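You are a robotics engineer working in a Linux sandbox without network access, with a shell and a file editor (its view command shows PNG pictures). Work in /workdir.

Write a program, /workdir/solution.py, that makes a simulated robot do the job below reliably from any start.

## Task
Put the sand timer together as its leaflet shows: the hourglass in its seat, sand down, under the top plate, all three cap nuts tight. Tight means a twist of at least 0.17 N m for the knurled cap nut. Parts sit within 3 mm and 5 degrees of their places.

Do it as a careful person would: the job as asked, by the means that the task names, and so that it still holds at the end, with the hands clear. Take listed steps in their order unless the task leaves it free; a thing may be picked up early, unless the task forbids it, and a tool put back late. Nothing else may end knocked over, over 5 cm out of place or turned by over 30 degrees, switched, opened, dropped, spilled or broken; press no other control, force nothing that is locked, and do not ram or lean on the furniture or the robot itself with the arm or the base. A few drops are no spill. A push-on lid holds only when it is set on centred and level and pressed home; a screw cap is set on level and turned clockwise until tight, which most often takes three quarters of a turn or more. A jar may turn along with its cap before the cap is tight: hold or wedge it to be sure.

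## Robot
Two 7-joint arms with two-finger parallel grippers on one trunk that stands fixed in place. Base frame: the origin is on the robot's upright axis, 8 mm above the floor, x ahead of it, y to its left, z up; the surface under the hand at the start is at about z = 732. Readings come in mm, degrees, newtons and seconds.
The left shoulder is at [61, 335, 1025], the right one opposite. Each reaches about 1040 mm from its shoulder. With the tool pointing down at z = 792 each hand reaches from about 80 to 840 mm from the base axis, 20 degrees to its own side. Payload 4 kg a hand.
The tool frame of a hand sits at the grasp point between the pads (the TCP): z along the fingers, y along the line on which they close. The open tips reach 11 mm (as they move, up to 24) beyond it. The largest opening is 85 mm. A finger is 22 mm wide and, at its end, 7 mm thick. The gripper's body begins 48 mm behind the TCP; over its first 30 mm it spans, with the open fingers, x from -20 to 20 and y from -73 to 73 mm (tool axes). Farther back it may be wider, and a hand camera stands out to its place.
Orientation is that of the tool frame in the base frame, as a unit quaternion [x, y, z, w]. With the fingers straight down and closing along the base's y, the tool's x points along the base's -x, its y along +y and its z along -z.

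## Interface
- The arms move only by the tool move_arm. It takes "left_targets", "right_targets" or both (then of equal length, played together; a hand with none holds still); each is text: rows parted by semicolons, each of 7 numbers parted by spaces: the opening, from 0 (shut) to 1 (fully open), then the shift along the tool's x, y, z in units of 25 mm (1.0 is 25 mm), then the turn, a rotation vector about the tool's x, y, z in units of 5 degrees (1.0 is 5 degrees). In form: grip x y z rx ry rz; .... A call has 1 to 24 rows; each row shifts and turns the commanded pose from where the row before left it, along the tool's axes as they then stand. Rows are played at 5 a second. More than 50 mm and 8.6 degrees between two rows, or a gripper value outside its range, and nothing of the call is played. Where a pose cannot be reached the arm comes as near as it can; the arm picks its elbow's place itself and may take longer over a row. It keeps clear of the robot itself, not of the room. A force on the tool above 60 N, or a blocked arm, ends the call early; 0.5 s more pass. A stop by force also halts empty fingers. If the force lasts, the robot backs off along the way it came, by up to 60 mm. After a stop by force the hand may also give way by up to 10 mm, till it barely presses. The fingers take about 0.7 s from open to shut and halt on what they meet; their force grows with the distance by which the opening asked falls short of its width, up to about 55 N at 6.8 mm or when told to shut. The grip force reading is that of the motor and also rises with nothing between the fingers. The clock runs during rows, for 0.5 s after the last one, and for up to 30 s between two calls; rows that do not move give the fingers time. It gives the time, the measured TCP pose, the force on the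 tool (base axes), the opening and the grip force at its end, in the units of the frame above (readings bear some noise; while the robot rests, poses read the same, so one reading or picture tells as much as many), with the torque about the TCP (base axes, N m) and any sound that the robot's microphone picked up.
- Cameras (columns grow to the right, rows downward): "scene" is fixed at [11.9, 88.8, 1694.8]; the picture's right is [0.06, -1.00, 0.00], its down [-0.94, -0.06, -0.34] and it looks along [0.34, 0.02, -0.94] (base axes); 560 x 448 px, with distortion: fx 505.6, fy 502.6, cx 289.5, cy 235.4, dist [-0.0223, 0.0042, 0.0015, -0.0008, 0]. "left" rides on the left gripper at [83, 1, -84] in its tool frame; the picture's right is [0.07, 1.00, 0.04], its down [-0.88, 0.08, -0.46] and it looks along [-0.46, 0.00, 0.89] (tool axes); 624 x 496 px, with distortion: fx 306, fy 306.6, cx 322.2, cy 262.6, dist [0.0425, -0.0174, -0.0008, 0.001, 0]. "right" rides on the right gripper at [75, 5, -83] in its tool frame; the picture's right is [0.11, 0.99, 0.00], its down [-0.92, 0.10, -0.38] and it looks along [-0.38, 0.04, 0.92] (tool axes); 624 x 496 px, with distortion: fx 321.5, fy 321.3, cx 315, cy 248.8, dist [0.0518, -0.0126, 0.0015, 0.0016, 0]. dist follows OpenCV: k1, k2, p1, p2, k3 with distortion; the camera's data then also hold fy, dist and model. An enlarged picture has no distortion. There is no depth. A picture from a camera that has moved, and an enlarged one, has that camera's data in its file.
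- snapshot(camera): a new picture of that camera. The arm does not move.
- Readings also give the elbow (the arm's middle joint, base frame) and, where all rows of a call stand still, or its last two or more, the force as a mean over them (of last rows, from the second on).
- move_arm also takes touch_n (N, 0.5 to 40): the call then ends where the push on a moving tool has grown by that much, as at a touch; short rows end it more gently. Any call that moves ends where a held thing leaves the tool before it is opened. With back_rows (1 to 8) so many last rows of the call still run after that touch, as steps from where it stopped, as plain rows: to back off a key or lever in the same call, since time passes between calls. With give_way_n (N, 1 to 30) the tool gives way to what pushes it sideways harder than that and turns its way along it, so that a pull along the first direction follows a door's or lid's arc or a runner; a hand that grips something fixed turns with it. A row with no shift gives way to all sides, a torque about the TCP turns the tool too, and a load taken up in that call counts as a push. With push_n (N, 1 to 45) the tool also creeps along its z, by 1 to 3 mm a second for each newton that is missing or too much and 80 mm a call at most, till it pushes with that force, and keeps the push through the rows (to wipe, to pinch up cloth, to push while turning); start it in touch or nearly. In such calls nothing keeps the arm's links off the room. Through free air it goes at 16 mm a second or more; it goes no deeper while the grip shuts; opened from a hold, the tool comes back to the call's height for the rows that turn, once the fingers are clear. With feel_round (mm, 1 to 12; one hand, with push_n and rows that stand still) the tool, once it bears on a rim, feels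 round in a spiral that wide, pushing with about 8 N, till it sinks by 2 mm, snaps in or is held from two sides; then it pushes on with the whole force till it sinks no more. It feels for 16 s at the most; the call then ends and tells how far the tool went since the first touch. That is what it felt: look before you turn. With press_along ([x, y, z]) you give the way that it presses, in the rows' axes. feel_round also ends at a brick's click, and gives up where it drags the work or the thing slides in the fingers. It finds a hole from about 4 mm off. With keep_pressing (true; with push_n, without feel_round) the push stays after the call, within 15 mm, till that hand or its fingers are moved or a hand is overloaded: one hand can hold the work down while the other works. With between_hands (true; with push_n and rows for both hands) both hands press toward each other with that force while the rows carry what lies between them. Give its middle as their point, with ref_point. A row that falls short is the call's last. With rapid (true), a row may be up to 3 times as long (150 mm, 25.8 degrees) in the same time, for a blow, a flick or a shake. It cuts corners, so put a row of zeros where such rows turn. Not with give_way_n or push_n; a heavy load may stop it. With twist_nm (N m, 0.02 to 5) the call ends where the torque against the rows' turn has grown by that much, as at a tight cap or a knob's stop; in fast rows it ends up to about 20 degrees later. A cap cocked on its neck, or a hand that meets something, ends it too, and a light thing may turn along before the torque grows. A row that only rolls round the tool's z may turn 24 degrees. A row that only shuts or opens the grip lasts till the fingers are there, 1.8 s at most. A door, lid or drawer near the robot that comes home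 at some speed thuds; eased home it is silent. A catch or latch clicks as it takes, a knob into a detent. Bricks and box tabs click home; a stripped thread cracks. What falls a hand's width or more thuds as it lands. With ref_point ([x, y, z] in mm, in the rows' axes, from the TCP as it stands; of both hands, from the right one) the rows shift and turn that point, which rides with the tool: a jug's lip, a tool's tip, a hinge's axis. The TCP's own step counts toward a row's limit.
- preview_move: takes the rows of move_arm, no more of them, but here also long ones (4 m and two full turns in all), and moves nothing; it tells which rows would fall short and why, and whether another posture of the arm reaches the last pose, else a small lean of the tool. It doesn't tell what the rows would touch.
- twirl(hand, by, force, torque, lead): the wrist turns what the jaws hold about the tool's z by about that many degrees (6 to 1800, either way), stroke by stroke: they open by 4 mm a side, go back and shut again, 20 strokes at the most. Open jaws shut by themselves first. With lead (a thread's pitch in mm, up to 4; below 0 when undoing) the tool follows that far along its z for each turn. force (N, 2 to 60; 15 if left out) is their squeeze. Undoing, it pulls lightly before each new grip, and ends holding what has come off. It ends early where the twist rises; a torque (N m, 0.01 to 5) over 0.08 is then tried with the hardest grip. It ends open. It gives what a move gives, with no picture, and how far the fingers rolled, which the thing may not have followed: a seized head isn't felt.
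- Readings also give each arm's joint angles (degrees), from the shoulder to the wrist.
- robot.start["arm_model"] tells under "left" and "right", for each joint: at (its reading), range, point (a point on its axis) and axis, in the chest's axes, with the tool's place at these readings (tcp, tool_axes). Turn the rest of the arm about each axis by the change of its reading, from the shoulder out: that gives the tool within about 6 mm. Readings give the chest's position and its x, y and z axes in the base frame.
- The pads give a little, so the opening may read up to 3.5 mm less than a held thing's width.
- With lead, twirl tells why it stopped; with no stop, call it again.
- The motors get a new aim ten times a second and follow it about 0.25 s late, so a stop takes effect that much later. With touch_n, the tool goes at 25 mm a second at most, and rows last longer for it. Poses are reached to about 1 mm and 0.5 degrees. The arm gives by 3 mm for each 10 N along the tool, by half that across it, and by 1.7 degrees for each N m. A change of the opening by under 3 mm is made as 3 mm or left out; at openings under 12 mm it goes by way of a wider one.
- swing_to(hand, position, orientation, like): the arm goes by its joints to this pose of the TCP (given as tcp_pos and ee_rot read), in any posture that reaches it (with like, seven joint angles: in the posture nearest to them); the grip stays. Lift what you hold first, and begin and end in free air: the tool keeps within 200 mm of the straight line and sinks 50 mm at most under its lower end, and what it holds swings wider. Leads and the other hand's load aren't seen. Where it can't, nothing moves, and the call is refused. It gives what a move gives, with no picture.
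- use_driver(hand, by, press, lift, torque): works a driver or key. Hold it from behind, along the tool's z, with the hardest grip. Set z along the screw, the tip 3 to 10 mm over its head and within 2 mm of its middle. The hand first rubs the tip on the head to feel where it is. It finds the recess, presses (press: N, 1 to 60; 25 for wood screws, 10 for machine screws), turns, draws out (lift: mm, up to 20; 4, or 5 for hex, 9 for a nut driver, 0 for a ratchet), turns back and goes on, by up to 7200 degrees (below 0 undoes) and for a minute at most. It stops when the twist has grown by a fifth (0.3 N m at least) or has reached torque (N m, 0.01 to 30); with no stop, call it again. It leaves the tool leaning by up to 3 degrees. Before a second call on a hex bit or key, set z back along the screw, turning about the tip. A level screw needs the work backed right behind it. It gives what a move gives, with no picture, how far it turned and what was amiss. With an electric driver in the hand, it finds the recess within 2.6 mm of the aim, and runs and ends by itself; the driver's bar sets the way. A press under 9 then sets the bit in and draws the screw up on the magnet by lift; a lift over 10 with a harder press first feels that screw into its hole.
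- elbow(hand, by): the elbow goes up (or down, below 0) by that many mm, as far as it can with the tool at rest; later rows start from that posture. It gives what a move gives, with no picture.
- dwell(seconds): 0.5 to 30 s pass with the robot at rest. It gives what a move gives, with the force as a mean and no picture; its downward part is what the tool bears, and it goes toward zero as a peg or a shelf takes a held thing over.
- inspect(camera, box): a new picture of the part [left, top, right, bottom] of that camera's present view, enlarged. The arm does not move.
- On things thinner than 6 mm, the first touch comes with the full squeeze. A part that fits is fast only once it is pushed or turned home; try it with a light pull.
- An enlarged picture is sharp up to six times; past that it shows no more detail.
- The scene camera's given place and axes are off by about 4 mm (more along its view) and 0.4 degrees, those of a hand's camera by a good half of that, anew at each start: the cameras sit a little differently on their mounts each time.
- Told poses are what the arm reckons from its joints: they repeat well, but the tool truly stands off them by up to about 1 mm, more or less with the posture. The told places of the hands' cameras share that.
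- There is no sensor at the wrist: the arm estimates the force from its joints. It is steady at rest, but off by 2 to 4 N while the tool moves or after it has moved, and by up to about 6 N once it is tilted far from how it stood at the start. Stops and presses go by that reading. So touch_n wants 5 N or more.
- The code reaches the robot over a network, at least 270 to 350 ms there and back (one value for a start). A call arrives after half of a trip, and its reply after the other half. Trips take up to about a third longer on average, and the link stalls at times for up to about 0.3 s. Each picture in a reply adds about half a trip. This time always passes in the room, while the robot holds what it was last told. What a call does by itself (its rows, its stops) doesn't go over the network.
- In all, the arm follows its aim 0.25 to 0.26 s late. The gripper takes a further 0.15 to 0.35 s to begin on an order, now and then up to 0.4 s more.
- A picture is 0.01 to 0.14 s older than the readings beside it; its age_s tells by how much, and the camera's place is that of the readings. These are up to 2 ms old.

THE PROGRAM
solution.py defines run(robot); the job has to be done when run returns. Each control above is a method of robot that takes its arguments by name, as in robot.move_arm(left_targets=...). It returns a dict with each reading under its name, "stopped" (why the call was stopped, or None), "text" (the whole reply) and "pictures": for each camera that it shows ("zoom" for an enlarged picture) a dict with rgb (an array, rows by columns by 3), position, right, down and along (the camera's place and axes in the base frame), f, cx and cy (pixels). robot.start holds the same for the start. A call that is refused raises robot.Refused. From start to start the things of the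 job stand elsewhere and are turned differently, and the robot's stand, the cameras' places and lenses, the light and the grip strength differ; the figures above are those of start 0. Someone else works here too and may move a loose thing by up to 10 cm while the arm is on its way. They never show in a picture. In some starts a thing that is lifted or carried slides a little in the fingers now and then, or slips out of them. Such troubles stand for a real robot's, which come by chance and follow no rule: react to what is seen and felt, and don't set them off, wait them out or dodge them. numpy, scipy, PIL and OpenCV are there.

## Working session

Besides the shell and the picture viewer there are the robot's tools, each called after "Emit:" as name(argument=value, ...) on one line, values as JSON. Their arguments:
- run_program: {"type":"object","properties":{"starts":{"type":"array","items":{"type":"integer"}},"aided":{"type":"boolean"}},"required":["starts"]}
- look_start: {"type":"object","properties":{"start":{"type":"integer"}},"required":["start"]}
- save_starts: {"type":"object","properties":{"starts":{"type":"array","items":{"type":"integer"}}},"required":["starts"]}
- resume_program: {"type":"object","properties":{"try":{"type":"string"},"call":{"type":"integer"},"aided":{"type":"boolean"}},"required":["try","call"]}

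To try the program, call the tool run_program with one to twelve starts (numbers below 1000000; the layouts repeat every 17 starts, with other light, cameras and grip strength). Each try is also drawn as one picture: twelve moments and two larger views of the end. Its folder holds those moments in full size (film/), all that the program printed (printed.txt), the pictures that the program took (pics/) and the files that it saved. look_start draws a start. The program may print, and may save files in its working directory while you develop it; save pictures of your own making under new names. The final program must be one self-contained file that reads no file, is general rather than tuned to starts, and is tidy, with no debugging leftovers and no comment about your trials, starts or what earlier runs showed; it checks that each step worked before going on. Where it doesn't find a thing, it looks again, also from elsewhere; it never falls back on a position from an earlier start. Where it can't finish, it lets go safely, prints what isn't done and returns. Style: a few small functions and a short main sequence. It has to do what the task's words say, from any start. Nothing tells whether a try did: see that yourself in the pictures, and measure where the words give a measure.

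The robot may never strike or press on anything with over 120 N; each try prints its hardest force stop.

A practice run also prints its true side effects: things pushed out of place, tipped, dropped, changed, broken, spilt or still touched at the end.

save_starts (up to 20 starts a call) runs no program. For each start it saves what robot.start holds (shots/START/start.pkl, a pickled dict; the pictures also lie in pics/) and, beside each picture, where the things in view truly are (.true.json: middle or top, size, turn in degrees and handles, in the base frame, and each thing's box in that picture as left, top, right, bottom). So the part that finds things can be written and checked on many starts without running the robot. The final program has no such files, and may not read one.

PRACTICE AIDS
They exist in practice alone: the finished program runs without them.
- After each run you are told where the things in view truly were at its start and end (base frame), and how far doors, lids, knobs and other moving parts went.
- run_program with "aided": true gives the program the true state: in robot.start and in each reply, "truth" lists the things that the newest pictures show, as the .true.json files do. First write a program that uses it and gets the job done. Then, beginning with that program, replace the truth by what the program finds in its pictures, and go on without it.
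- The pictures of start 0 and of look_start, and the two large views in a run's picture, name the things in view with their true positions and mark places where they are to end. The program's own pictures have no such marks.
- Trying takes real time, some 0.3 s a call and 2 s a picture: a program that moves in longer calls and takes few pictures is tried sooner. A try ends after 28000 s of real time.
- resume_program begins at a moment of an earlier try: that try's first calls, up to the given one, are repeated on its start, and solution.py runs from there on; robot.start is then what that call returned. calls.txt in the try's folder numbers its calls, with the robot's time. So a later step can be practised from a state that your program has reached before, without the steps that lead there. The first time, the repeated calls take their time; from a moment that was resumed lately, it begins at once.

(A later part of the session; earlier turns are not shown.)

Emit:
run_program(starts=[3,1], aided=true)

```text
start 3: the program ran to its end; ended at 1057 s after 459 calls; force stops 0; side effects: none; picture: runs/019_start3/film.png
truly, at the start (base frame, mm): sand timer frame middle [474.0, -15.0, 819.0], turned 21.0 degrees; hourglass middle [448.0, -194.0, 805.0], turned 98.0 degrees; three-armed top plate middle [491.0, 138.0, 746.0], turned 75.0 degrees; knurled cap nut middle [330.0, 22.0, 748.0], turned 158.0 degrees; knurled cap nut middle [362.0, -51.0, 748.0], turned -88.0 degrees; knurled cap nut middle [345.0, -150.0, 748.0], turned -140.0 degrees; business card box middle [493.0, 408.0, 748.0], turned 17.0 degrees; leaflet middle [734.0, -47.0, 872.0], turned -92.0 degrees; yellow video plug middle [435.0, -321.0, 746.0], turned -79.0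 degrees; demo reel box middle [335.0, 404.0, 747.0], turned 26.0 degrees; yellow video plug middle [486.0, -390.0, 746.0], turned -67.0 degrees; red mailer right inner wall middle [506.0, 527.0, 741.0], turned to 0.0 degrees (shut 90.0, open 0.0); yellow video lead middle [349.0, -394.0, 744.0]; white sound plug middle [474.0, -451.0, 745.0], turned -102.0 degrees; red mailer right wall top middle [493.0, 559.0, 741.0], turned to 0.0 degrees (shut 90.0, open 0.0); red mailer right front ear middle [393.0, 565.0, 741.0], turned to -0.0 degrees (shut 90.0, open 0.0)
truly, at the end (base frame, mm): sand timer frame middle [474.0, -15.0, 819.0], turned 21.0 degrees; hourglass middle [442.0, -428.0, 762.0], turned 180.0 degrees; three-armed top plate middle [402.0, 154.0, 746.0], turned 145.0 degrees; knurled cap nut middle [330.0, 22.0, 748.0], turned 158.0 degrees; knurled cap nut middle [480.0, -215.0, 748.0], turned -42.0 degrees; knurled cap nut middle [345.0, -150.0, 748.0], turned -140.0 degrees; yellow video plug middle [486.0, -390.0, 747.0], turned -66.0 degrees; demo reel box middle [335.0, 404.0, 747.0], turned 26.0 degrees; red mailer right wall top middle [493.0, 559.0, 741.0], turned to 0.0 degrees (shut 90.0, open 0.0); yellow video plug middle [435.0, -321.0, 746.0], turned -79.0 degrees; red mailer right outer wall middle [479.0, 591.0, 741.0], turned to -0.0 degrees (shut 90.0, open 0.0); red mailer right inner wall middle [506.0, 527.0, 741.0], turned to 0.0 degrees (shut 90.0, open 0.0); business card box middle [493.0, 408.0, 748.0], turned 17.0 degrees; white sound plug middle [475.0, -446.0, 745.0], turned -98.0 degrees; leaflet middle [734.0, -47.0, 872.0], turned -92.0 degrees; yellow video lead middle [350.0, -395.0, 744.0]
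truly, parts that move: red mailer right inner wall turns from 90 (shut) to 0 (open) degrees: 0 at the start, 0 to 0 on the way, 0 at the end; red mailer right wall top turns from 90 (shut) to 0 (open) degrees: 0 at the start, 0 to 0 on the way, 0 at the end; red mailer right front ear turns from 90 (shut) to 0 (open) degrees: -0 at the start, -0 to -0 on the way, -0 at the end; red mailer right outer wall turns from 90 (shut) to 0 (open) degrees: -0 at the start, -0 to -0 on the way, -0 at the end; red mailer right back ear turns from 90 (shut) to 0 (open) degrees: 0 at the start, 0 to 0 on the way, 0 at the end; red mailer front wall turns from 90 (shut) to 0 (open) degrees: 0 at the start, 0 to 0 on the way, 0 at the end; red mailer left front ear turns from 90 (shut) to 0 (open) degrees: -0 at the start, -0 to -0 on the way, -0 at the end
TROUBLE the right hand met something on its way
Trouble: the right hand met something on its way.
Trouble: the right hand met something on its way.
Trouble: the right hand met something on its way.
Trouble: the right hand met something on its way.
Trouble: the right hand met something on its way.
Trouble: the right hand met something on its way.
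Trouble: the right hand met something on its way.
Trouble: the right hand met something on its way.
TROUBLE the cap nut is not where it was expected

start 1: the program ran to its end; ended at 1670 s after 785 calls; force stops 0; side effects: st glass on the floor; picture: runs/019_start1/film.png
truly, at the start (base frame, mm): sand timer frame middle [485.0, -51.0, 808.0], turned -90.0 degrees; hourglass middle [628.0, -76.0, 794.0], turned 174.0 degrees; three-armed top plate middle [393.0, 46.0, 737.0], turned 122.0 degrees; knurled cap nut middle [618.0, 87.0, 739.0], turned 113.0 degrees; knurled cap nut middle [356.0, -38.0, 739.0], turned -122.0 degrees; knurled cap nut middle [397.0, -203.0, 739.0], turned 157.0 degrees; business card box middle [485.0, 342.0, 739.0], turned 37.0 degrees; demo reel box middle [338.0, 330.0, 740.0], turned 43.0 degrees; yellow video plug middle [614.0, -435.0, 737.0], turned -73.0 degrees; yellow video lead middle [491.0, -482.0, 734.0]; red mailer right inner wall middle [451.0, 448.0, 733.0], turned to 0.0 degrees (shut 90.0, open 0.0); yellow video plug middle [596.0, -471.0, 737.0], turned -73.0 degrees; white sound plug middle [585.0, -507.0, 737.0], turned -50.0 degrees; red mailer right wall top middle [441.0, 481.0, 733.0], turned to 0.0 degrees (shut 90.0, open 0.0); leaflet middle [821.0, -30.0, 864.0], turned -78.0 degrees; red mailer right outer wall middle [430.0, 515.0, 733.0], turned to -0.0 degrees (shut 90.0, open 0.0)
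truly, at the end (base frame, mm): sand timer frame middle [485.0, -51.0, 808.0], turned -90.0 degrees; three-armed top plate middle [492.0, -213.0, 737.0], turned -14.0 degrees; knurled cap nut middle [618.0, 87.0, 739.0], turned 113.0 degrees; knurled cap nut middle [356.0, -38.0, 739.0], turned -122.0 degrees; knurled cap nut middle [397.0, -203.0, 739.0], turned 157.0 degrees; red mailer right front ear middle [342.0, 496.0, 733.0], turned to -0.0 degrees (shut 90.0, open 0.0); red mailer right outer wall middle [430.0, 515.0, 733.0], turned to -0.0 degrees (shut 90.0, open 0.0); red mailer right wall top middle [441.0, 481.0, 733.0], turned to 0.0 degrees (shut 90.0, open 0.0); red mailer right inner wall middle [451.0, 448.0, 733.0], turned to 0.0 degrees (shut 90.0, open 0.0); red mailer front wall middle [303.0, 614.0, 733.0], turned to 0.0 degrees (shut 90.0, open 0.0); red mailer middle [390.0, 641.0, 733.0], turned -72.0 degrees; red mailer right back ear middle [513.0, 551.0, 733.0], turned to 0.0 degrees (shut 90.0, open 0.0); leaflet middle [821.0, -30.0, 864.0], turned -78.0 degrees; red mailer back wall middle [477.0, 669.0, 733.0], turned to -0.0 degrees (shut 90.0, open 0.0); demo reel box middle [338.0, 330.0, 740.0], turned 43.0 degrees; business card box middle [485.0, 342.0, 739.0], turned 37.0 degrees
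truly, parts that move: red mailer right inner wall turns from 90 (shut) to 0 (open) degrees: 0 at the start, 0 to 0 on the way, 0 at the end; red mailer right wall top turns from 90 (shut) to 0 (open) degrees: 0 at the start, 0 to 0 on the way, 0 at the end; red mailer right outer wall turns from 90 (shut) to 0 (open) degrees: -0 at the start, -0 to -0 on the way, -0 at the end; red mailer right front ear turns from 90 (shut) to 0 (open) degrees: -0 at the start, -0 to -0 on the way, -0 at the end; red mailer right back ear turns from 90 (shut) to 0 (open) degrees: 0 at the start, 0 to 0 on the way, 0 at the end; red mailer front wall turns from 90 (shut) to 0 (open) degrees: 0 at the start, 0 to 0 on the way, 0 at the end; red mailer back wall turns from 90 (shut) to 0 (open) degrees: -0 at the start, -0 to -0 on the way, -0 at the end; red mailer right lid wing turns from 90 (shut) to 0 (open) degrees: 0 at the start, 0 to 0 on the way, 0 at the end
TROUBLE the right hand met something on its way
Trouble: the right hand met something on its way.
Trouble: the right hand met something on its way.
Trouble: the right hand met something on its way.
Trouble: the right hand met something on its way.
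Trouble: the right hand met something on its way.
Trouble: the right hand met something on its way.
Trouble: the right hand met something on its way.
Trouble: the right hand met something on its way.
Trouble: a hourglass was not found.
Trouble: the right hand met something on its way.
Trouble: the right hand met something on its way.
Trouble: the right hand met something on its way.
Trouble: the right hand met something on its way.
Trouble: the right hand met something on its way.
Trouble: the right hand met something on its way.
Trouble: the right hand met something on its way.
TROUBLE the cap nut is not where it was expected
Trouble: a hourglass was not found.
Trouble: a hourglass was not found.
Trouble: a hourglass was not found.
Trouble: a hourglass was not found.
Trouble: a hourglass was not found.
Trouble: a hourglass was not found.
Trouble: a hourglass was not found.
Trouble: a hourglass was not found.
```

```bash
cd /workdir; ls; ls dev; wc -l dev/p*.py; cat dev/p0*.py dev/p1*.py
```

```text
dev
pics
runs
shots
solution.py
start0
S.py
a.png
b.png
build.sh
cam.py
collect.py
dbg.py
ed.py
flip.py
lg.sh
lib0.py
m0.png
m1.png
mont.py
off.py
p0_head.py
p1_models.py
p2_view.py
p3_vision.py
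p4_arm.py
p5_bench.py
p6_handling.py
p7_steps.py
replay.py
shape.py
t1.py
t10.py
t11.py
t12.py
t13.py
t14.py
t2.py
t3.py
t4.py
t5.py
t6.py
t7.py
t8.py
t9.py
truth.py
   87 dev/p0_head.py
  123 dev/p1_models.py
   52 dev/p2_view.py
  181 dev/p3_vision.py
  124 dev/p4_arm.py
  173 dev/p5_bench.py
  127 dev/p6_handling.py
  192 dev/p7_steps.py
 1059 total
"""Assemble the sand timer: hourglass into its seat, top plate on, three cap nuts tight.

Lengths are in mm and angles in degrees. Poses are 4 x 4 matrices in the base frame.
"""
import itertools
from dataclasses import dataclass

import cv2
import numpy as np
from numpy.linalg import inv, norm
from scipy.ndimage import distance_transform_edt, gaussian_filter1d, map_coordinates, uniform_filter1d
from scipy.spatial.transform import Rotation

TABLE_GUESS = 740.0    # where the search begins; the true height is measured
TIP = 23.5             # the nearly shut fingertips lie this far beyond the TCP
WRIST = 309.0          # the wrist's centre lies this far behind the TCP
FULL_OPEN = 85.0
CRUISE = 245.0         # TCP height over the table that clears the frame
TOUCH, BUMP = 6, 10    # N: a touch that is looked for, and one that is not expected
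TIGHT = 0.25           # N m, with a margin over the 0.17 asked for
PITCH = 0.8
UP = np.array([0.0, 0.0, 1.0])


class Trouble(Exception):
    """A step did not go as planned."""


# ---------------------------------------------------------------- geometry

def toward(angle):
    return np.array([np.cos(np.radians(angle)), np.sin(np.radians(angle)), 0.0])


def bearing(vector):
    return np.degrees(np.arctan2(vector[1], vector[0]))


def apart(points, place):
    """Level distance."""
    return norm((points - place)[..., :2], axis=-1)


def wrap(angle, period=360.0):
    return (angle + period / 2) % period - period / 2


def rigid(shift=(0, 0, 0), turn=(0, 0, 0)):
    pose = np.eye(4)
    pose[:3, :3] = Rotation.from_rotvec(turn, degrees=True).as_matrix()
    pose[:3, 3] = shift
    return pose


def apply(pose, points):
    return np.asarray(points, float) @ pose[:3, :3].T + pose[:3, 3]


def between(first, second):
    """Shift and turn that lead from one pose to another, in the axes of the first."""
    step = inv(first) @ second
    return step[:3, 3], Rotation.from_matrix(step[:3, :3]).as_rotvec(degrees=True)


def raised(pose, by):
    return rigid(UP * by) @ pose


def at_height(pose, z):
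    return raised(pose, z - pose[2, 3])


def backed(pose, by):
    return pose @ rigid((0, 0, -by))


def hand_pose(point, heading, lean=0.0):
    """Fingers down, camera on the side of `heading`; `lean` swings the fingers that way."""
    return rigid(point, UP * heading) @ rigid(turn=(180, 0, 0)) @ rigid(turn=(0, lean, 0))


def heading_of(pose):
    return bearing(pose[:3, 1]) + 90


def lean_of(pose):
    return np.degrees(np.arctan2(pose[2, 0], -pose[2, 2]))


# ---------------------------------------------------------------- models

def lathe(*profile, at=(0, 0)):
    """A convex solid as its level circles (x, y, z, radius), from pairs of height and radius."""
    return [(at[0], at[1], z, radius) for z, radius in profile]


def plate_arm(angle):
    corners = [out * toward(angle) + side * toward(angle + 90) for out in (18, 43) for side in (-2, 2)]
    return [circle for at in corners for circle in lathe((0, 7.5), (11.6, 7.5), (12.6, 6.5), at=at)]


def rings(circles, count):
    ring = np.array([toward(angle) for angle in np.arange(count) * 360 / count])
    return np.vstack([(x, y, z) + radius * ring for x, y, z, radius in circles])


@dataclass(eq=False)
class Kind:
    """A kind of part at scale 1, with its origin at the middle of its underside."""
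    name: str
    pieces: list           # convex solids of wood, brass or sand
    sections: tuple        # heights at which it is told from other things
    three_fold: bool       # else it is round
    width: float = 0       # between the fingers
    grasps: tuple = ()     # how far down the fingers may come
    sink: float = 0        # how far it goes down onto or into its place
    bore: float = 0        # radius of the hole in its underside
    glass: tuple = ()      # clear solids, which matter only as obstacles

    def __post_init__(self):
        self.outlines = [rings(piece, 48) for piece in self.pieces]
        self.surface = np.vstack([rings(np.linspace(low, high, 2 + int(norm(np.subtract(high, low)) / 8)), 16)
                                  for piece in (*self.pieces, *self.glass) for low, high in zip(piece, piece[1:])])
        self.height = self.surface[:, 2].max()


POST_ANGLES = (0, 120, 240)
POSTS = [40 * toward(angle) for angle in POST_ANGLES]
SEAT, WAIST, SHOULDER, PLATE_TOP, STUD_TIP = 12.4, 77.0, 138.7, 151.3, 159.0

FRAME = Kind("frame", [lathe((3, 53.3), (13.5, 53.3), (17.2, 49))]
             + [lathe((17, 4.5), (SHOULDER, 4.5), at=post) for post in POSTS]
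             + [lathe((SHOULDER, 2.35), (157.3, 2.35), (STUD_TIP, 1), at=post) for post in POSTS],
             sections=(9, 9, 60, 90, 120), three_fold=True, width=9.0)
HOURGLASS = Kind("hourglass", [lathe((118.8, 13.5), (128.7, 13.5), (130, 12.7)), lathe((0, 13.5), (11, 13.5)),
                               lathe((11, 12), (18, 18.4), (26.2, 20.7), (28.7, 21.1))],
                 sections=(25, 124), three_fold=False, width=26.2, grasps=(UP * 119.5,), sink=4.8,
                 glass=(lathe((11, 13), (30, 22), (45, 18), (65, 4)), lathe((65, 4), (85, 18), (100, 22), (119, 13))))
PLATE = Kind("top plate", [lathe((0, 22.2), (11.6, 22.2), (12.6, 21.2))] + [plate_arm(angle) for angle in POST_ANGLES],
             sections=(6,), three_fold=True, width=19.2, grasps=tuple(post + UP * 2.5 for post in POSTS),
             sink=STUD_TIP - SHOULDER, bore=14.5)
NUT = Kind("cap nut", [lathe((0, 6.6), (3.1, 6.6)),
                       lathe((3, 6.6), (3.9, 10.65), (12.3, 10.65), (14.6, 8), (16, 4), (16.4, 0.1))],
           sections=(8,), three_fold=False, width=20.6, grasps=(UP * 3,), sink=3, bore=3)


@dataclass(eq=False)
class Part:
    kind: Kind
    local: np.ndarray       # its pose on its carrier, or in the base frame if it has none
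    scale: float = 1.0
    carrier: object = None  # the arm that holds it, or the frame that it sits on

    @property
    def pose(self):
        return self.carrier.pose @ self.local if self.carrier else self.local

    @property
    def place(self):
        return self.pose[:3, 3]

    @property
    def yaw(self):
        return bearing(self.pose[:3, 0])

    @property
    def upright(self):
        """1 if it stands, 0 if it lies on its side and -1 if it is upside down."""
        return round(self.pose[2, 2])

    @property
    def middle(self):
        return self.at(UP * self.kind.height / 2)

    def at(self, points):
        return apply(self.pose, self.scale * np.asarray(points))

    def hand_to(self, carrier):
        self.local = inv(carrier.pose) @ self.pose if carrier else self.pose
        self.carrier = carrier


def resting(kind, scale, place, turned):
    """A part, turned as this pose is, that rests on a place."""
    part = Part(kind, turned, scale)
    foot = (*part.middle[:2], part.place[2] if part.upright == 1 else part.at(kind.surface)[:, 2].min())
    return Part(kind, rigid(np.subtract(place, foot)) @ turned, scale)


def standing(kind):
    return [rigid(turn=UP * yaw) for yaw in range(0, 120, 6 if kind.three_fold else 120)]


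def lying(step):
    return [rigid(turn=UP * yaw) @ rigid(turn=(0, -90, 0)) for yaw in range(0, 360, step)]


def hand_boxes(opening):
    """The hand as boxes (middle, half size) in the tool frame. Its camera sees the first seven."""
    fingers = [((0, side * (opening / 2 + y), z), half) for side in (1, -1) for y, z, half in
               ((3.8, 2.5, (11, 3.8, 21)), (6.5, -3, (11, 6.5, 15)), (15, -32, (19, 15, 14)))]
    return np.array(fingers + [((0, 0, -65), (20, 68, 20)), ((0, 0, -170), (25, 38, 95)), ((0, 0, -170), (38, 25, 95)),
                               ((24, 0, -103), (79, 20, 25)), ((58, 0, -155), (22, 48, 20)), ((0, 0, -310), (50, 50, 55))])


def clearance(poses, opening, points):
    """How near the hand comes to the points in any of these poses."""
    boxes = hand_boxes(opening)
    local = np.vstack([apply(inv(pose), points) for pose in poses])
    return norm(np.maximum(abs(local[:, None] - boxes[:, 0]) - boxes[:, 1], 0), axis=-1).min()
```

```bash
cd /workdir; cat dev/p2*.py dev/p3*.py
```

```text
# ---------------------------------------------------------------- pictures

def table_colour(rgb):
    """The table is the greenest of the large, lit surfaces."""
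    pixels = rgb[::4, ::4].reshape(-1, 3)
    lit = pixels[pixels.min(1) >= 0.5 * np.percentile(pixels.min(1), 85)] + 1
    tint = lit[:, 1] / lit[:, 0]
    return np.median(lit[tint >= np.percentile(tint, 60)], 0)


class View:
    """One picture of a hand's camera, with where the camera and the hand stood."""

    def __init__(self, picture, arm):
        self.arm, self.tool, self.opening = arm, arm.pose, arm.width
        self.rgb = np.asarray(picture["rgb"], np.float32)
        self.colour = self.rgb / table_colour(self.rgb)
        self.excess = self.colour @ np.float32([1, -0.85, -0.15])
        self.warmth = self.excess / np.maximum(self.colour.sum(-1) + 0.3, 1.5)
        self.told = np.eye(4)
        self.told[:3] = np.transpose([picture[k] for k in ("right", "down", "along", "position")])
        self.focal = np.array([picture["f"], picture.get("fy", picture["f"])])
        self.centre = np.array([picture["cx"], picture["cy"]])
        self.dist = picture.get("dist", np.zeros(5))
        self.size = np.array(self.rgb.shape[1::-1])
        self.solid = np.where(self.cover([]), np.nan, np.clip((self.warmth - 0.04) / 0.05, 0, 1))

    def project(self, points):
        local = apply(inv(self.told @ self.arm.camera_error), points)
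        depth = np.maximum(local[..., 2], 0.4 * np.hypot(local[..., 0], local[..., 1]) + 1)
        x, y = local[..., 0] / depth, local[..., 1] / depth
        k1, k2, p1, p2, _ = self.dist
        r2 = np.minimum(x * x + y * y, 2.5)
        gain = 1 + k1 * r2 + k2 * r2 * r2 + 2 * (p1 * y + p2 * x)
        return np.stack([x * gain + p2 * r2, y * gain + p1 * r2], -1) * self.focal + self.centre

    def sample(self, image, pixels):
        """The image at these pixels; nan outside."""
        return map_coordinates(image, [pixels[..., 1], pixels[..., 0]], np.float32, order=1, cval=np.nan)

    def pixels_per_mm(self, point):
        return self.focal[0] / norm(point - self.told[:3, 3])

    def cover(self, parts):
        """1 where the picture shows the hand or one of these parts."""
        corners = np.array(list(itertools.product((-1, 1), repeat=3)))
        clouds = [apply(self.tool, middle + corners * (half + 1)) for middle, half in hand_boxes(self.opening)[:7]]
        clouds += [part.at(cloud) for part in parts for cloud in part.kind.outlines]
        mask = np.zeros(self.warmth.shape, np.uint8)
        for cloud in clouds:
            cv2.fillConvexPoly(mask, cv2.convexHull(self.project(cloud).round().astype(np.int32)), 1)
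        return mask


# ---------------------------------------------------------------- measuring

def silhouette(part, view):
    """Evenly spaced model points on the outlines of a part's pieces, with their normals in the picture."""
    spacing = max(3.0, 1.2 * view.pixels_per_mm(part.place))
    points, normals = [], []
    for cloud in part.kind.outlines:
        pixels = view.project(part.at(cloud))
        hull = cv2.convexHull(pixels.astype(np.float32), returnPoints=False)[:, 0]
        hull = np.append(hull, hull[0])
        edges = np.diff(pixels[hull], axis=0)
        lengths = norm(edges, axis=1) + 1e-9
        ends = np.append(0, np.cumsum(lengths))
        marks = np.arange(0, ends[-1], spacing)
        points.append(np.transpose([np.interp(marks, ends, axis) for axis in cloud[hull].T]))
        normals.append((edges[:, ::-1] * (1, -1) / lengths[:, None])[np.searchsorted(ends, marks, "right") - 1])
    return np.vstack(points), np.vstack(normals)


def match_edges(part, view, cover, reach):
    """Pair the free stretches of a part's outline with warm-to-plain edges within `reach` mm."""
    points, normals = silhouette(part, view)
    pixels, zoom = view.project(part.at(points)), view.pixels_per_mm(part.place)
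    free = sum(view.sample(cover, pixels + out * normals) for out in (2.5, 3 + 1.5 * zoom)) == 0
    points, normals, pixels = points[free], normals[free], pixels[free]
    span = max(2.5, reach * zoom)
    steps = np.arange(-span - 5, span + 5, 0.5)
    lines = pixels[:, None] + steps[:, None] * normals[:, None]
    slope = -gaussian_filter1d(view.sample(view.excess, lines), 2, order=1)
    warmth = uniform_filter1d(np.nan_to_num(view.sample(view.warmth, lines)), 5)
    inner, outer = np.roll(warmth, 6, 1), np.roll(warmth, -8, 1)
    valid = (abs(steps) <= span) & (outer < 0.065) & (inner > outer + 0.025)
    best = np.argmax(np.nan_to_num(slope) * valid * (2 - (steps / span) ** 2), 1)
    found = valid[np.arange(len(best)), best]
    return points, normals, pixels + steps[best, None] * normals, found, max(0.8, 0.3 * zoom)


def adjust(change, slack, parts, views, scene, reach):
    """Find the change, of about `slack` in size, that lays the parts' outlines on the pictures' edges.

    Gives the share of the outline that then has an edge under it.
    """
    def misfit(amount):
        change(amount * slack)
        return np.concatenate([((view.project(part.at(points)) - edges) * normals).sum(1) / tolerance
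                               for part, view, points, normals, edges, _, tolerance in pairs])

    amount, unit = np.zeros(len(slack)), np.eye(len(slack))
    for radius in np.geomspace(reach, 1.2, 6):
        covers = [view.cover(scene) for view in views]
        pairs = [(part, view, *match_edges(part, view, cover, radius))
                 for part in parts for view, cover in zip(views, covers)]
        found = np.concatenate([pair[5] for pair in pairs])
        error, step = misfit(amount), np.zeros(len(slack))
        slopes = np.transpose([misfit(amount + 0.001 * nudge) - error for nudge in unit]) / 0.001
        for softness in (radius, radius, radius / 2, radius / 2, 1, 1):
            weight = 0.1 * found / (1 + ((error + slopes @ step) / max(softness, 1)) ** 2)
            step = -np.linalg.solve(slopes.T * weight @ slopes + unit, slopes.T * weight @ error + amount)
        amount += step
        error = misfit(amount)
    return np.sum(found & (abs(error) < 2.5)) / max(len(error), 12)


def moved(pose, change):
    return pose @ rigid(change[:3], change[3:6])


def fit(part, views, scene, slack, reach, resize=False):
    """Refine a part's pose; `slack` is the doubt in its three shifts and three turns."""
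    def change(by):
        part.local, part.scale = moved(pose, by), scale + by[6]

    pose, scale = part.local, part.scale
    riders = [other for other in scene if other.carrier is part]
    return adjust(change, (*slack, 0.05 * resize), [part] + riders, views, scene, reach)


def level_slack(part, shift):
    """The slack of a part that can only slide and turn on a level face."""
    up = abs(part.pose[2, :3]).round()
    return (*shift * (1 - up), *10 * up)


def bore_contrast(part, view):
    """How sharply the upper face of a part shows the rim of the hole that belongs underneath."""
    circles = lathe(*[(0, part.kind.bore + out) for out in np.arange(-1.5, 1.6, 0.2)])
    points = part.middle + part.scale * (UP * part.kind.height / 2 + rings(circles, 36))
    shade = view.sample(np.log(cv2.blur(view.rgb.sum(-1), (3, 3)) + 20), view.project(points)).reshape(-1, 36)
    return np.median(abs(shade[3:] - shade[:-3]).max(0))


def calibrate(frame, views, sized=False):
    """Find how the cameras sit on the hands, and with it the frame's pose, and its height and size unless `sized`."""
    def change(by):
        frame.local, frame.scale = moved(pose, by), scale + by[6]
        for arm, error, part in zip(arms, errors, by[7:].reshape(-1, 6)):
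            arm.camera_error = moved(error, part)

    arms = list({view.arm.side: view.arm for view in views}.values())
    pose, scale, errors = frame.local, frame.scale, [arm.camera_error for arm in arms]
    slack = (10, 10, 0 if sized else 10, 0, 0, 10, 0 if sized else 0.05) + (1.5, 1.5, 2.5, 0.2, 0.2, 0.2) * len(arms)
    return adjust(change, slack, [frame], views, [frame], 5)


# ---------------------------------------------------------------- searching the table

CELL = 2.5
LEAFLET_SLOPE = 1.96
LEAFLET_FACE = [(z / LEAFLET_SLOPE, y, z) for y in range(-225, 226, 15) for z in range(0, 271, 15)]
GRID = np.stack(np.meshgrid(np.arange(150, 950, CELL), np.arange(-500, 500, CELL), 0, indexing="ij"), -1)[:, :, 0]


def layer(views, z):
    """How surely each cell of the grid holds something warm at this height: most views have to agree."""
    seen = np.sort([view.sample(view.solid, view.project(GRID + UP * z)) for view in views], 0)
    count = np.isfinite(seen).sum(0)
    return np.nan_to_num(np.take_along_axis(seen, count[None] // 4, 0)[0]) * (count > 1)


def stencil(part, height):
    """A filter that answers to the part's section at this height with nothing warm around it."""
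    inside = np.zeros((65, 65), np.float32)
    for cloud in part.kind.outlines:
        points = part.at(cloud)
        if points[:, 2].min() < height < points[:, 2].max():
            corners = ((points[:, 1::-1] / CELL + 32) * 8).round().astype(np.int32)
            cv2.fillConvexPoly(inside, cv2.convexHull(corners), 1, shift=3)
    distance = distance_transform_edt(1 - inside) * CELL
    around, inside = (distance > 2.5) & (distance < 9), cv2.blur(inside, (3, 3)) ** 3
    return inside / inside.sum() - around / around.sum()


def search(kind, turns, views, frame, allowed):
    """The likeliest poses of a kind of part, turned in one of these ways, on the frame's table; best first."""
    table, scale = frame.place[2], frame.scale
    guesses = [resting(kind, scale, UP * table, turned) for turned in turns]
    heights = guesses[0].at(np.outer(kind.sections, UP))[:, 2]
    layers = [layer(views, z) for z in heights]
    scores = allowed * np.mean([[cv2.filter2D(cells, -1, stencil(guess, z)) for guess in guesses]
                                for cells, z in zip(layers, heights)], 0)
    for _ in range(10):
        which, *cell = np.unravel_index(scores.argmax(), scores.shape)
        place = GRID[tuple(cell)]
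        yield Part(kind, rigid(place) @ guesses[which].pose, scale)
        scores[:, apart(GRID, place) < 16] = 0


def find(kind, views, frame, allowed):
    """A part of this kind that stands or lies on the allowed cells of the table, if the views show one."""
    for turns in (standing(kind), lying(8)):
        for trial in search(kind, turns, views, frame, allowed):
            if fit(trial, views, [frame, trial], level_slack(trial, 5), 5) > 0.85:
                return trial
    return None


def free_room(views, table):
    """For each cell, the distance to the nearest one that does not look like bare table."""
    bare, seen = 0, 0
    for view in views:
        colour = cv2.blur(view.colour, (3, 3))
        plain = (np.ptp(colour, axis=-1) < 0.06) & (abs(colour.mean(-1) - 1) < 0.45)
        sample = view.sample(plain + 0 * view.solid, view.project(GRID + UP * table))
        bare, seen = bare + np.nan_to_num(sample), seen + np.isfinite(sample)
    return CELL * distance_transform_edt(cv2.blur(bare / (seen + 0.5), (3, 3)) > 0.4)


def find_leaflet(room, table):
    """The middle of the leaflet's front edge, where the bare table ends, with x pointing into it."""
    offsets = GRID[:181, :181] - GRID[90, 90]
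    yaws, scores = range(-30, 31, 2), []
    for yaw in yaws:
        across, along = offsets @ toward(yaw), abs(offsets @ toward(yaw + 90))
        footprint = (along < 212) * ((abs(across + 20) < 20) - 0.5 * (abs(across - 60) < 60))
        scores.append(cv2.filter2D(np.float32(room > 0), -1, footprint, borderType=cv2.BORDER_CONSTANT))
    which, *cell = np.unravel_index(np.argmax(scores), np.shape(scores))
    return rigid(GRID[tuple(cell)] + UP * table, UP * yaws[which])
```

```bash
cd /workdir; cat dev/p4*.py dev/p5*.py
```

```text
# ---------------------------------------------------------------- arms

class Arm:
    """One arm with its gripper and camera."""

    def __init__(self, robot, side):
        start = robot.start
        self.robot, self.side, self.reading = robot, side, start
        self.sign = 1 if side == "left" else -1
        self.shoulder = np.add(start["chest position"], start["arm_model"][side]["point"][1])
        self.aim, self.opening, self.grasp_lean = self.pose, FULL_OPEN, 0
        self.camera_error = np.eye(4)
        self.first_view = View(start["pictures"][side], self)
        self.mount = inv(self.pose) @ self.first_view.told

    def read(self, name):
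        return self.reading[f"{self.side}_{name}"]

    @property
    def pose(self):
        return rigid(self.read("tcp_pos"), Rotation.from_quat(self.read("ee_rot")).as_rotvec(degrees=True))

    @property
    def width(self):
        return self.read("gripper_width")

    def outward(self, place):
        return bearing(place - self.shoulder)

    def stretch(self, pose):
        """From the shoulder to the wrist."""
        return apply(pose, (0, 0, -WRIST)) - self.shoulder

    def twist(self, pose):
        """Roughly how far the last joint stands from its middle."""
        return wrap(heading_of(pose) - bearing(self.stretch(pose)))

    def likes(self, pose, twist=125):
        stretch = self.stretch(pose)
        return norm(stretch[:2]) > 275 and norm(stretch) < 712 and abs(self.twist(pose)) <= twist

    def rows(self, poses, step, turn):
        """Rows along straight legs through the poses, turning the way that the wrist allows."""
        now, rows = self.aim, []
        joint = -self.sign * self.read("joint angles")[6]
        twist = joint + wrap(self.twist(now) - joint)
        for goal in poses:
            spin = wrap(heading_of(goal) - heading_of(now))
            twist += spin - wrap(bearing(self.stretch(goal)) - bearing(self.stretch(now)))
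            if abs(spin) > 5:
                spin, twist = spin + wrap(twist) - twist, wrap(twist)
            begin, shift = now, goal[:3, 3] - now[:3, 3]
            tilt = between(rigid(turn=UP * spin) @ begin, goal)[1]
            count = int(max(norm(shift) / step, np.hypot(spin, norm(tilt)) / turn)) + 1
            for part in np.arange(1, count + 1) / count:
                after = rigid(turn=UP * spin * part) @ begin @ rigid(turn=tilt * part)
                after[:3, 3] = begin[:3, 3] + shift * part
                move, rotate = between(now, after)
                rows.append(" ".join(f"{v:.5f}" for v in (self.opening / FULL_OPEN, *move / 25, *rotate / 5)))
                now = after
        return rows

    def reaches(self, *poses):
        choices = (self.rows(poses, 35 * coarse, 8 * coarse) for coarse in (1, 1.5, 2, 3, 5, 10))
        rows = "; ".join(next(rows for rows in choices if len(rows) <= 24))
        return "short" not in self.robot.preview_move(**{f"{self.side}_targets": rows})["text"]

    def swing(self, pose, posture):
        quaternion = Rotation.from_matrix(pose[:3, :3]).as_quat().tolist()
        self.reading = self.robot.swing_to(hand=self.side, position=pose[:3, 3].tolist(), orientation=quaternion, like=posture)
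        self.aim = self.pose if self.reading["stopped"] else pose

    def move(self, *poses, step=35.0, touch=None):
        """Go through the poses. With `touch` (N), stop at a touch and tell whether there was one."""
        rows = self.rows(poses, step, 8.2)
        options = {"touch_n": touch} if touch else {}
        for first in range(0, len(rows), 24):
            text = "; ".join(rows[first:first + 24])
            self.reading = self.robot.move_arm(**{f"{self.side}_targets": text}, **options)
            why = self.reading["stopped"]
            if why or "out of reach" in self.reading["text"]:
                self.aim = self.pose
                if touch and why and "as was asked" in why:
                    return True
                raise Trouble(f"the {self.side} arm did not arrive: {why or 'out of reach'}")
        self.aim = poses[-1]
        return False

    def creep(self, *poses):
        """Go slowly through the poses, each leg making up for the error that the last one left."""
        for pose in poses:
            aim = pose @ inv(self.pose) @ self.aim
            if self.move(backed(aim, 5), backed(aim, 2.5), aim, step=5, touch=BUMP):
                raise Trouble(f"the {self.side} hand met something on its way")

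    def feel(self, depth):
        """Go straight down until something is touched."""
        if not self.move(raised(self.aim, -depth), step=max(1.5, depth / 23), touch=TOUCH):
            raise Trouble(f"the {self.side} hand felt nothing under it")

    def screw(self, angle):
        """Turn what lies between the jaws clockwise. Tells whether it came tight."""
        self.reading = self.robot.twirl(hand=self.side, by=angle, force=20, torque=TIGHT, lead=PITCH)
        self.aim, self.opening = self.pose, self.width
        return "rose to the torque asked" in self.reading["text"]

    def jaws(self, opening):
        self.opening = opening
        self.move(*[self.aim] * 3)

    def snapshot(self):
        return View(self.robot.snapshot(camera=self.side)["pictures"][self.side], self)

    def close_up(self, points):
        """An enlarged picture that takes in the points."""
        lens = self.first_view
        pixels = lens.project(apply(lens.tool @ inv(self.pose), points))
        low, high = (np.clip(v, 0, lens.size) for v in (pixels.min(0), pixels.max(0)))
        half = lens.size / 2 * np.clip(np.max((high - low + 36) / lens.size), 1 / 6, 0.98)
        middle = np.clip((low + high) / 2, half, lens.size - half)
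        box = [int(round(v)) for v in (*(middle - half), *(middle + half))]
        return View(self.robot.inspect(camera=self.side, box=box)["pictures"]["zoom"], self)


# ---------------------------------------------------------------- the bench

STATIONS = (((360, 320, 90), (340, 120, 75), (560, 120, 75), (580, 320, 90)),
            ((470, 440, 90), (300, 200, 40), (450, 10, 20), (610, 220, 20)))


class Bench:
    """What is known of the arms, the parts and their surroundings."""

    def __init__(self, robot):
        self.robot, self.arms = robot, [Arm(robot, "left"), Arm(robot, "right")]
        self.worker, self.helper = self.arms
        self.parts = [Part(kind, rigid(UP * TABLE_GUESS)) for kind in (FRAME, HOURGLASS, PLATE, NUT, NUT, NUT)]
        self.frame, self.hourglass, self.plate, *self.nuts = self.parts
        self.views = self.leaflet = self.room = None
        self.measured, self.finished = False, []

    @property
    def table(self):
        return self.frame.place[2]

    def load(self, arm):
        return next((part for part in self.parts if part.carrier is arm), None)

    def obstacles(self, but=None):
        return np.vstack([apply(self.leaflet, LEAFLET_FACE)]
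                         + [part.at(part.kind.surface) for part in self.parts if part is not but])

    def above(self, pose):
        return at_height(pose, max(pose[2, 3], self.table + CRUISE))

    def approach(self, pose):
        """The way down to a pose, ending along its fingers."""
        return [at_height(backed(pose, 90), self.table + CRUISE), backed(pose, 80), backed(pose, 40), pose]


def route(bench, arm, goal):
    """The way to over a pose. The hourglass stays low, keeps off the frame and passes between its posts."""
    glass, frame = bench.hourglass, bench.frame
    if glass.carrier is not arm:
        return [bench.above(arm.aim), bench.above(goal)]
    start, end = (apply(pose @ glass.local, UP * glass.scale * HOURGLASS.height) for pose in (arm.aim, goal))
    first, last = (bearing(point - frame.place) for point in (start, end))
    if apart(start, frame.place) < 60:
        first = last - wrap(last - frame.yaw - 60, 120)
    elif apart(end, frame.place) < 60:
        last = first - wrap(first - frame.yaw - 60, 120)
    radius, top = 85 * frame.scale, bench.table + 180 * frame.scale
    turns = np.linspace(0, wrap(last - first), 7 if min(apart(np.linspace(start, end), frame.place)) < radius else 0)
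    points = [start, *[frame.place + radius * toward(first + turn) for turn in turns], end]
    return [raised(arm.aim, top - start[2])] + [rigid(np.append(point[:2], top) - end) @ goal for point in points]


def travel(bench, arm, goal):
    arm.move(*route(bench, arm, goal), step=14 if bench.load(arm) else 35)


def park(bench, arm):
    """Bring an arm aside and into its easiest posture."""
    place = hand_pose((380, arm.sign * 520, TABLE_GUESS + 340), arm.sign * 60)
    if not np.allclose(arm.aim, place):
        arm.move(bench.above(arm.aim))
        arm.move(place if arm.reaches(place) else raised(arm.aim, 40))
        arm.swing(place, [-25, 8, 5, 91, 0, 80, -30])


def make_way(bench, arm):
    park(bench, next(other for other in bench.arms if other is not arm))


def locate(bench, arm, part, slack=None, reach=6):
    """Take a close look at a part and correct its pose."""
    before, view = part.local, arm.close_up(part.at(part.kind.surface))
    if fit(part, [view], bench.parts, slack or level_slack(part, 4), reach) < 0.6:
        part.local = before
        raise Trouble(f"the {part.kind.name} is not where it was expected")
    return view


def free_spot(bench, arm, pose, near, turns=(0,)):
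    """Bring a hand's pose from over the origin to roomy, bare table that the worker can reach."""
    places, obstacles = GRID[::8, ::8].reshape(-1, 3) + UP * bench.table, bench.obstacles(but=bench.load(arm))
    room = np.minimum(bench.room[::8, ::8].ravel(), apart(places, bench.frame.place) - 90)
    score = np.minimum(room, 80) - apart(places, near) / 20
    usable = (room > 30) & (abs(apart(places, bench.worker.shoulder) - 470) < 140)
    for place, turn in itertools.product(places[usable][np.argsort(-score[usable])], turns):
        way = bench.approach(rigid(place, UP * (arm.outward(place) - arm.sign * turn)) @ pose)
        if all(map(arm.likes, way)) and clearance(way, 45, obstacles) > 10 and arm.reaches(*route(bench, arm, way[-1]), *way[::-1]):
            return way[-1]
    raise Trouble("there is no free spot on the table")


def find_frame(bench):
    frame, views, known = bench.frame, bench.views, bench.measured
    for trial in search(FRAME, standing(FRAME), views, frame, True):
        riders = [Part(part.kind, part.local, part.scale, trial) for part in bench.finished if part.kind is not NUT]
        if fit(trial, views, [trial, *riders], (10, 10, 0 if known else 10, 0, 0, 10), 10, resize=not known) > 0.6:
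            frame.local = rigid(trial.place, UP * (frame.yaw + wrap(trial.yaw - frame.yaw, 120)))
            frame.scale = trial.scale
            return
    raise Trouble("the frame was not found")


def find_parts(bench):
    """Find the frame, the leaflet and the loose parts in the survey's views."""
    views, frame = bench.views, bench.frame
    find_frame(bench)
    if not bench.measured:
        calibrate(frame, views)
    bench.room = free_room(views, bench.table)
    bench.leaflet = find_leaflet(bench.room, bench.table)
    under = apply(inv(bench.leaflet), GRID)
    allowed = (apart(GRID, frame.place) > 55 * frame.scale) & ((under[..., 0] < 0) | (abs(under[..., 1]) > 215))
    for part in sorted(bench.parts[1:], key=lambda part: part.carrier is frame):
        if part in bench.finished:
            continue
        found = find(part.kind, views, frame, allowed)
        if found:
            part.local, part.scale, part.carrier = found.local, found.scale, None
            allowed &= apart(GRID, part.middle) > apart(part.at(part.kind.surface), part.middle).max() + 5
        elif part.carrier is not frame:
            raise Trouble(f"a {part.kind.name} was not found")


def survey(bench):
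    """Look over the table with both hands; where something is missing, from more places."""
    bench.views = []
    for stations in STATIONS:
        for arm in bench.arms:
            make_way(bench, arm)
            arm.opening = FULL_OPEN
            for x, y, heading in stations:
                travel(bench, arm, hand_pose((x, arm.sign * y, TABLE_GUESS + 335), arm.sign * heading))
                bench.views.append(arm.snapshot())
        try:
            return find_parts(bench)
        except Trouble:
            if stations is STATIONS[-1]:
                raise


def touch_height(bench, arm, pose):
    """How high the shut fingertips stand when they touch what lies at about this pose."""
    arm.opening = 0
    travel(bench, arm, pose)
    arm.creep(raised(pose, 16))
    arm.feel(34)
    return arm.pose[2, 3] - TIP


def measure(bench):
    """Let the nearer hand look at the frame from all round and feel the heights of a stud and of the table."""
    frame = bench.frame
    bench.worker, bench.helper = sorted(bench.arms, key=lambda arm: apart(arm.shoulder, frame.place))
    arm, views = bench.worker, []
    outward = arm.outward(frame.place)
    make_way(bench, arm)
    for turn, height in ((115, 150), (0, 150), (-120, 150), (-120, 55), (0, 55), (115, 55)):
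        heading = outward + arm.sign * turn
        arm.move(hand_pose(frame.at(UP * STUD_TIP) + UP * height - 25 * toward(heading if height < 100 else outward), heading))
        views.append(locate(bench, arm, frame))
    calibrate(frame, views)
    stud = frame.at(POSTS[0] + UP * STUD_TIP) + 3.5 * toward(outward + 90)
    top = touch_height(bench, arm, hand_pose(stud + UP * TIP, outward))
    table = touch_height(bench, arm, free_spot(bench, arm, hand_pose(UP * TIP, 0), frame.place))
    scale = (top - table) / STUD_TIP
    if abs(scale - frame.scale) > 0.035:
        raise Trouble("touch and sight do not agree on the frame's size")
    error = table - bench.table
    for part in bench.parts:
        part.local, part.scale = raised(part.local, error), scale
    calibrate(frame, views + [view for view in bench.views if view.arm is bench.helper], sized=True)
    bench.measured = True
```

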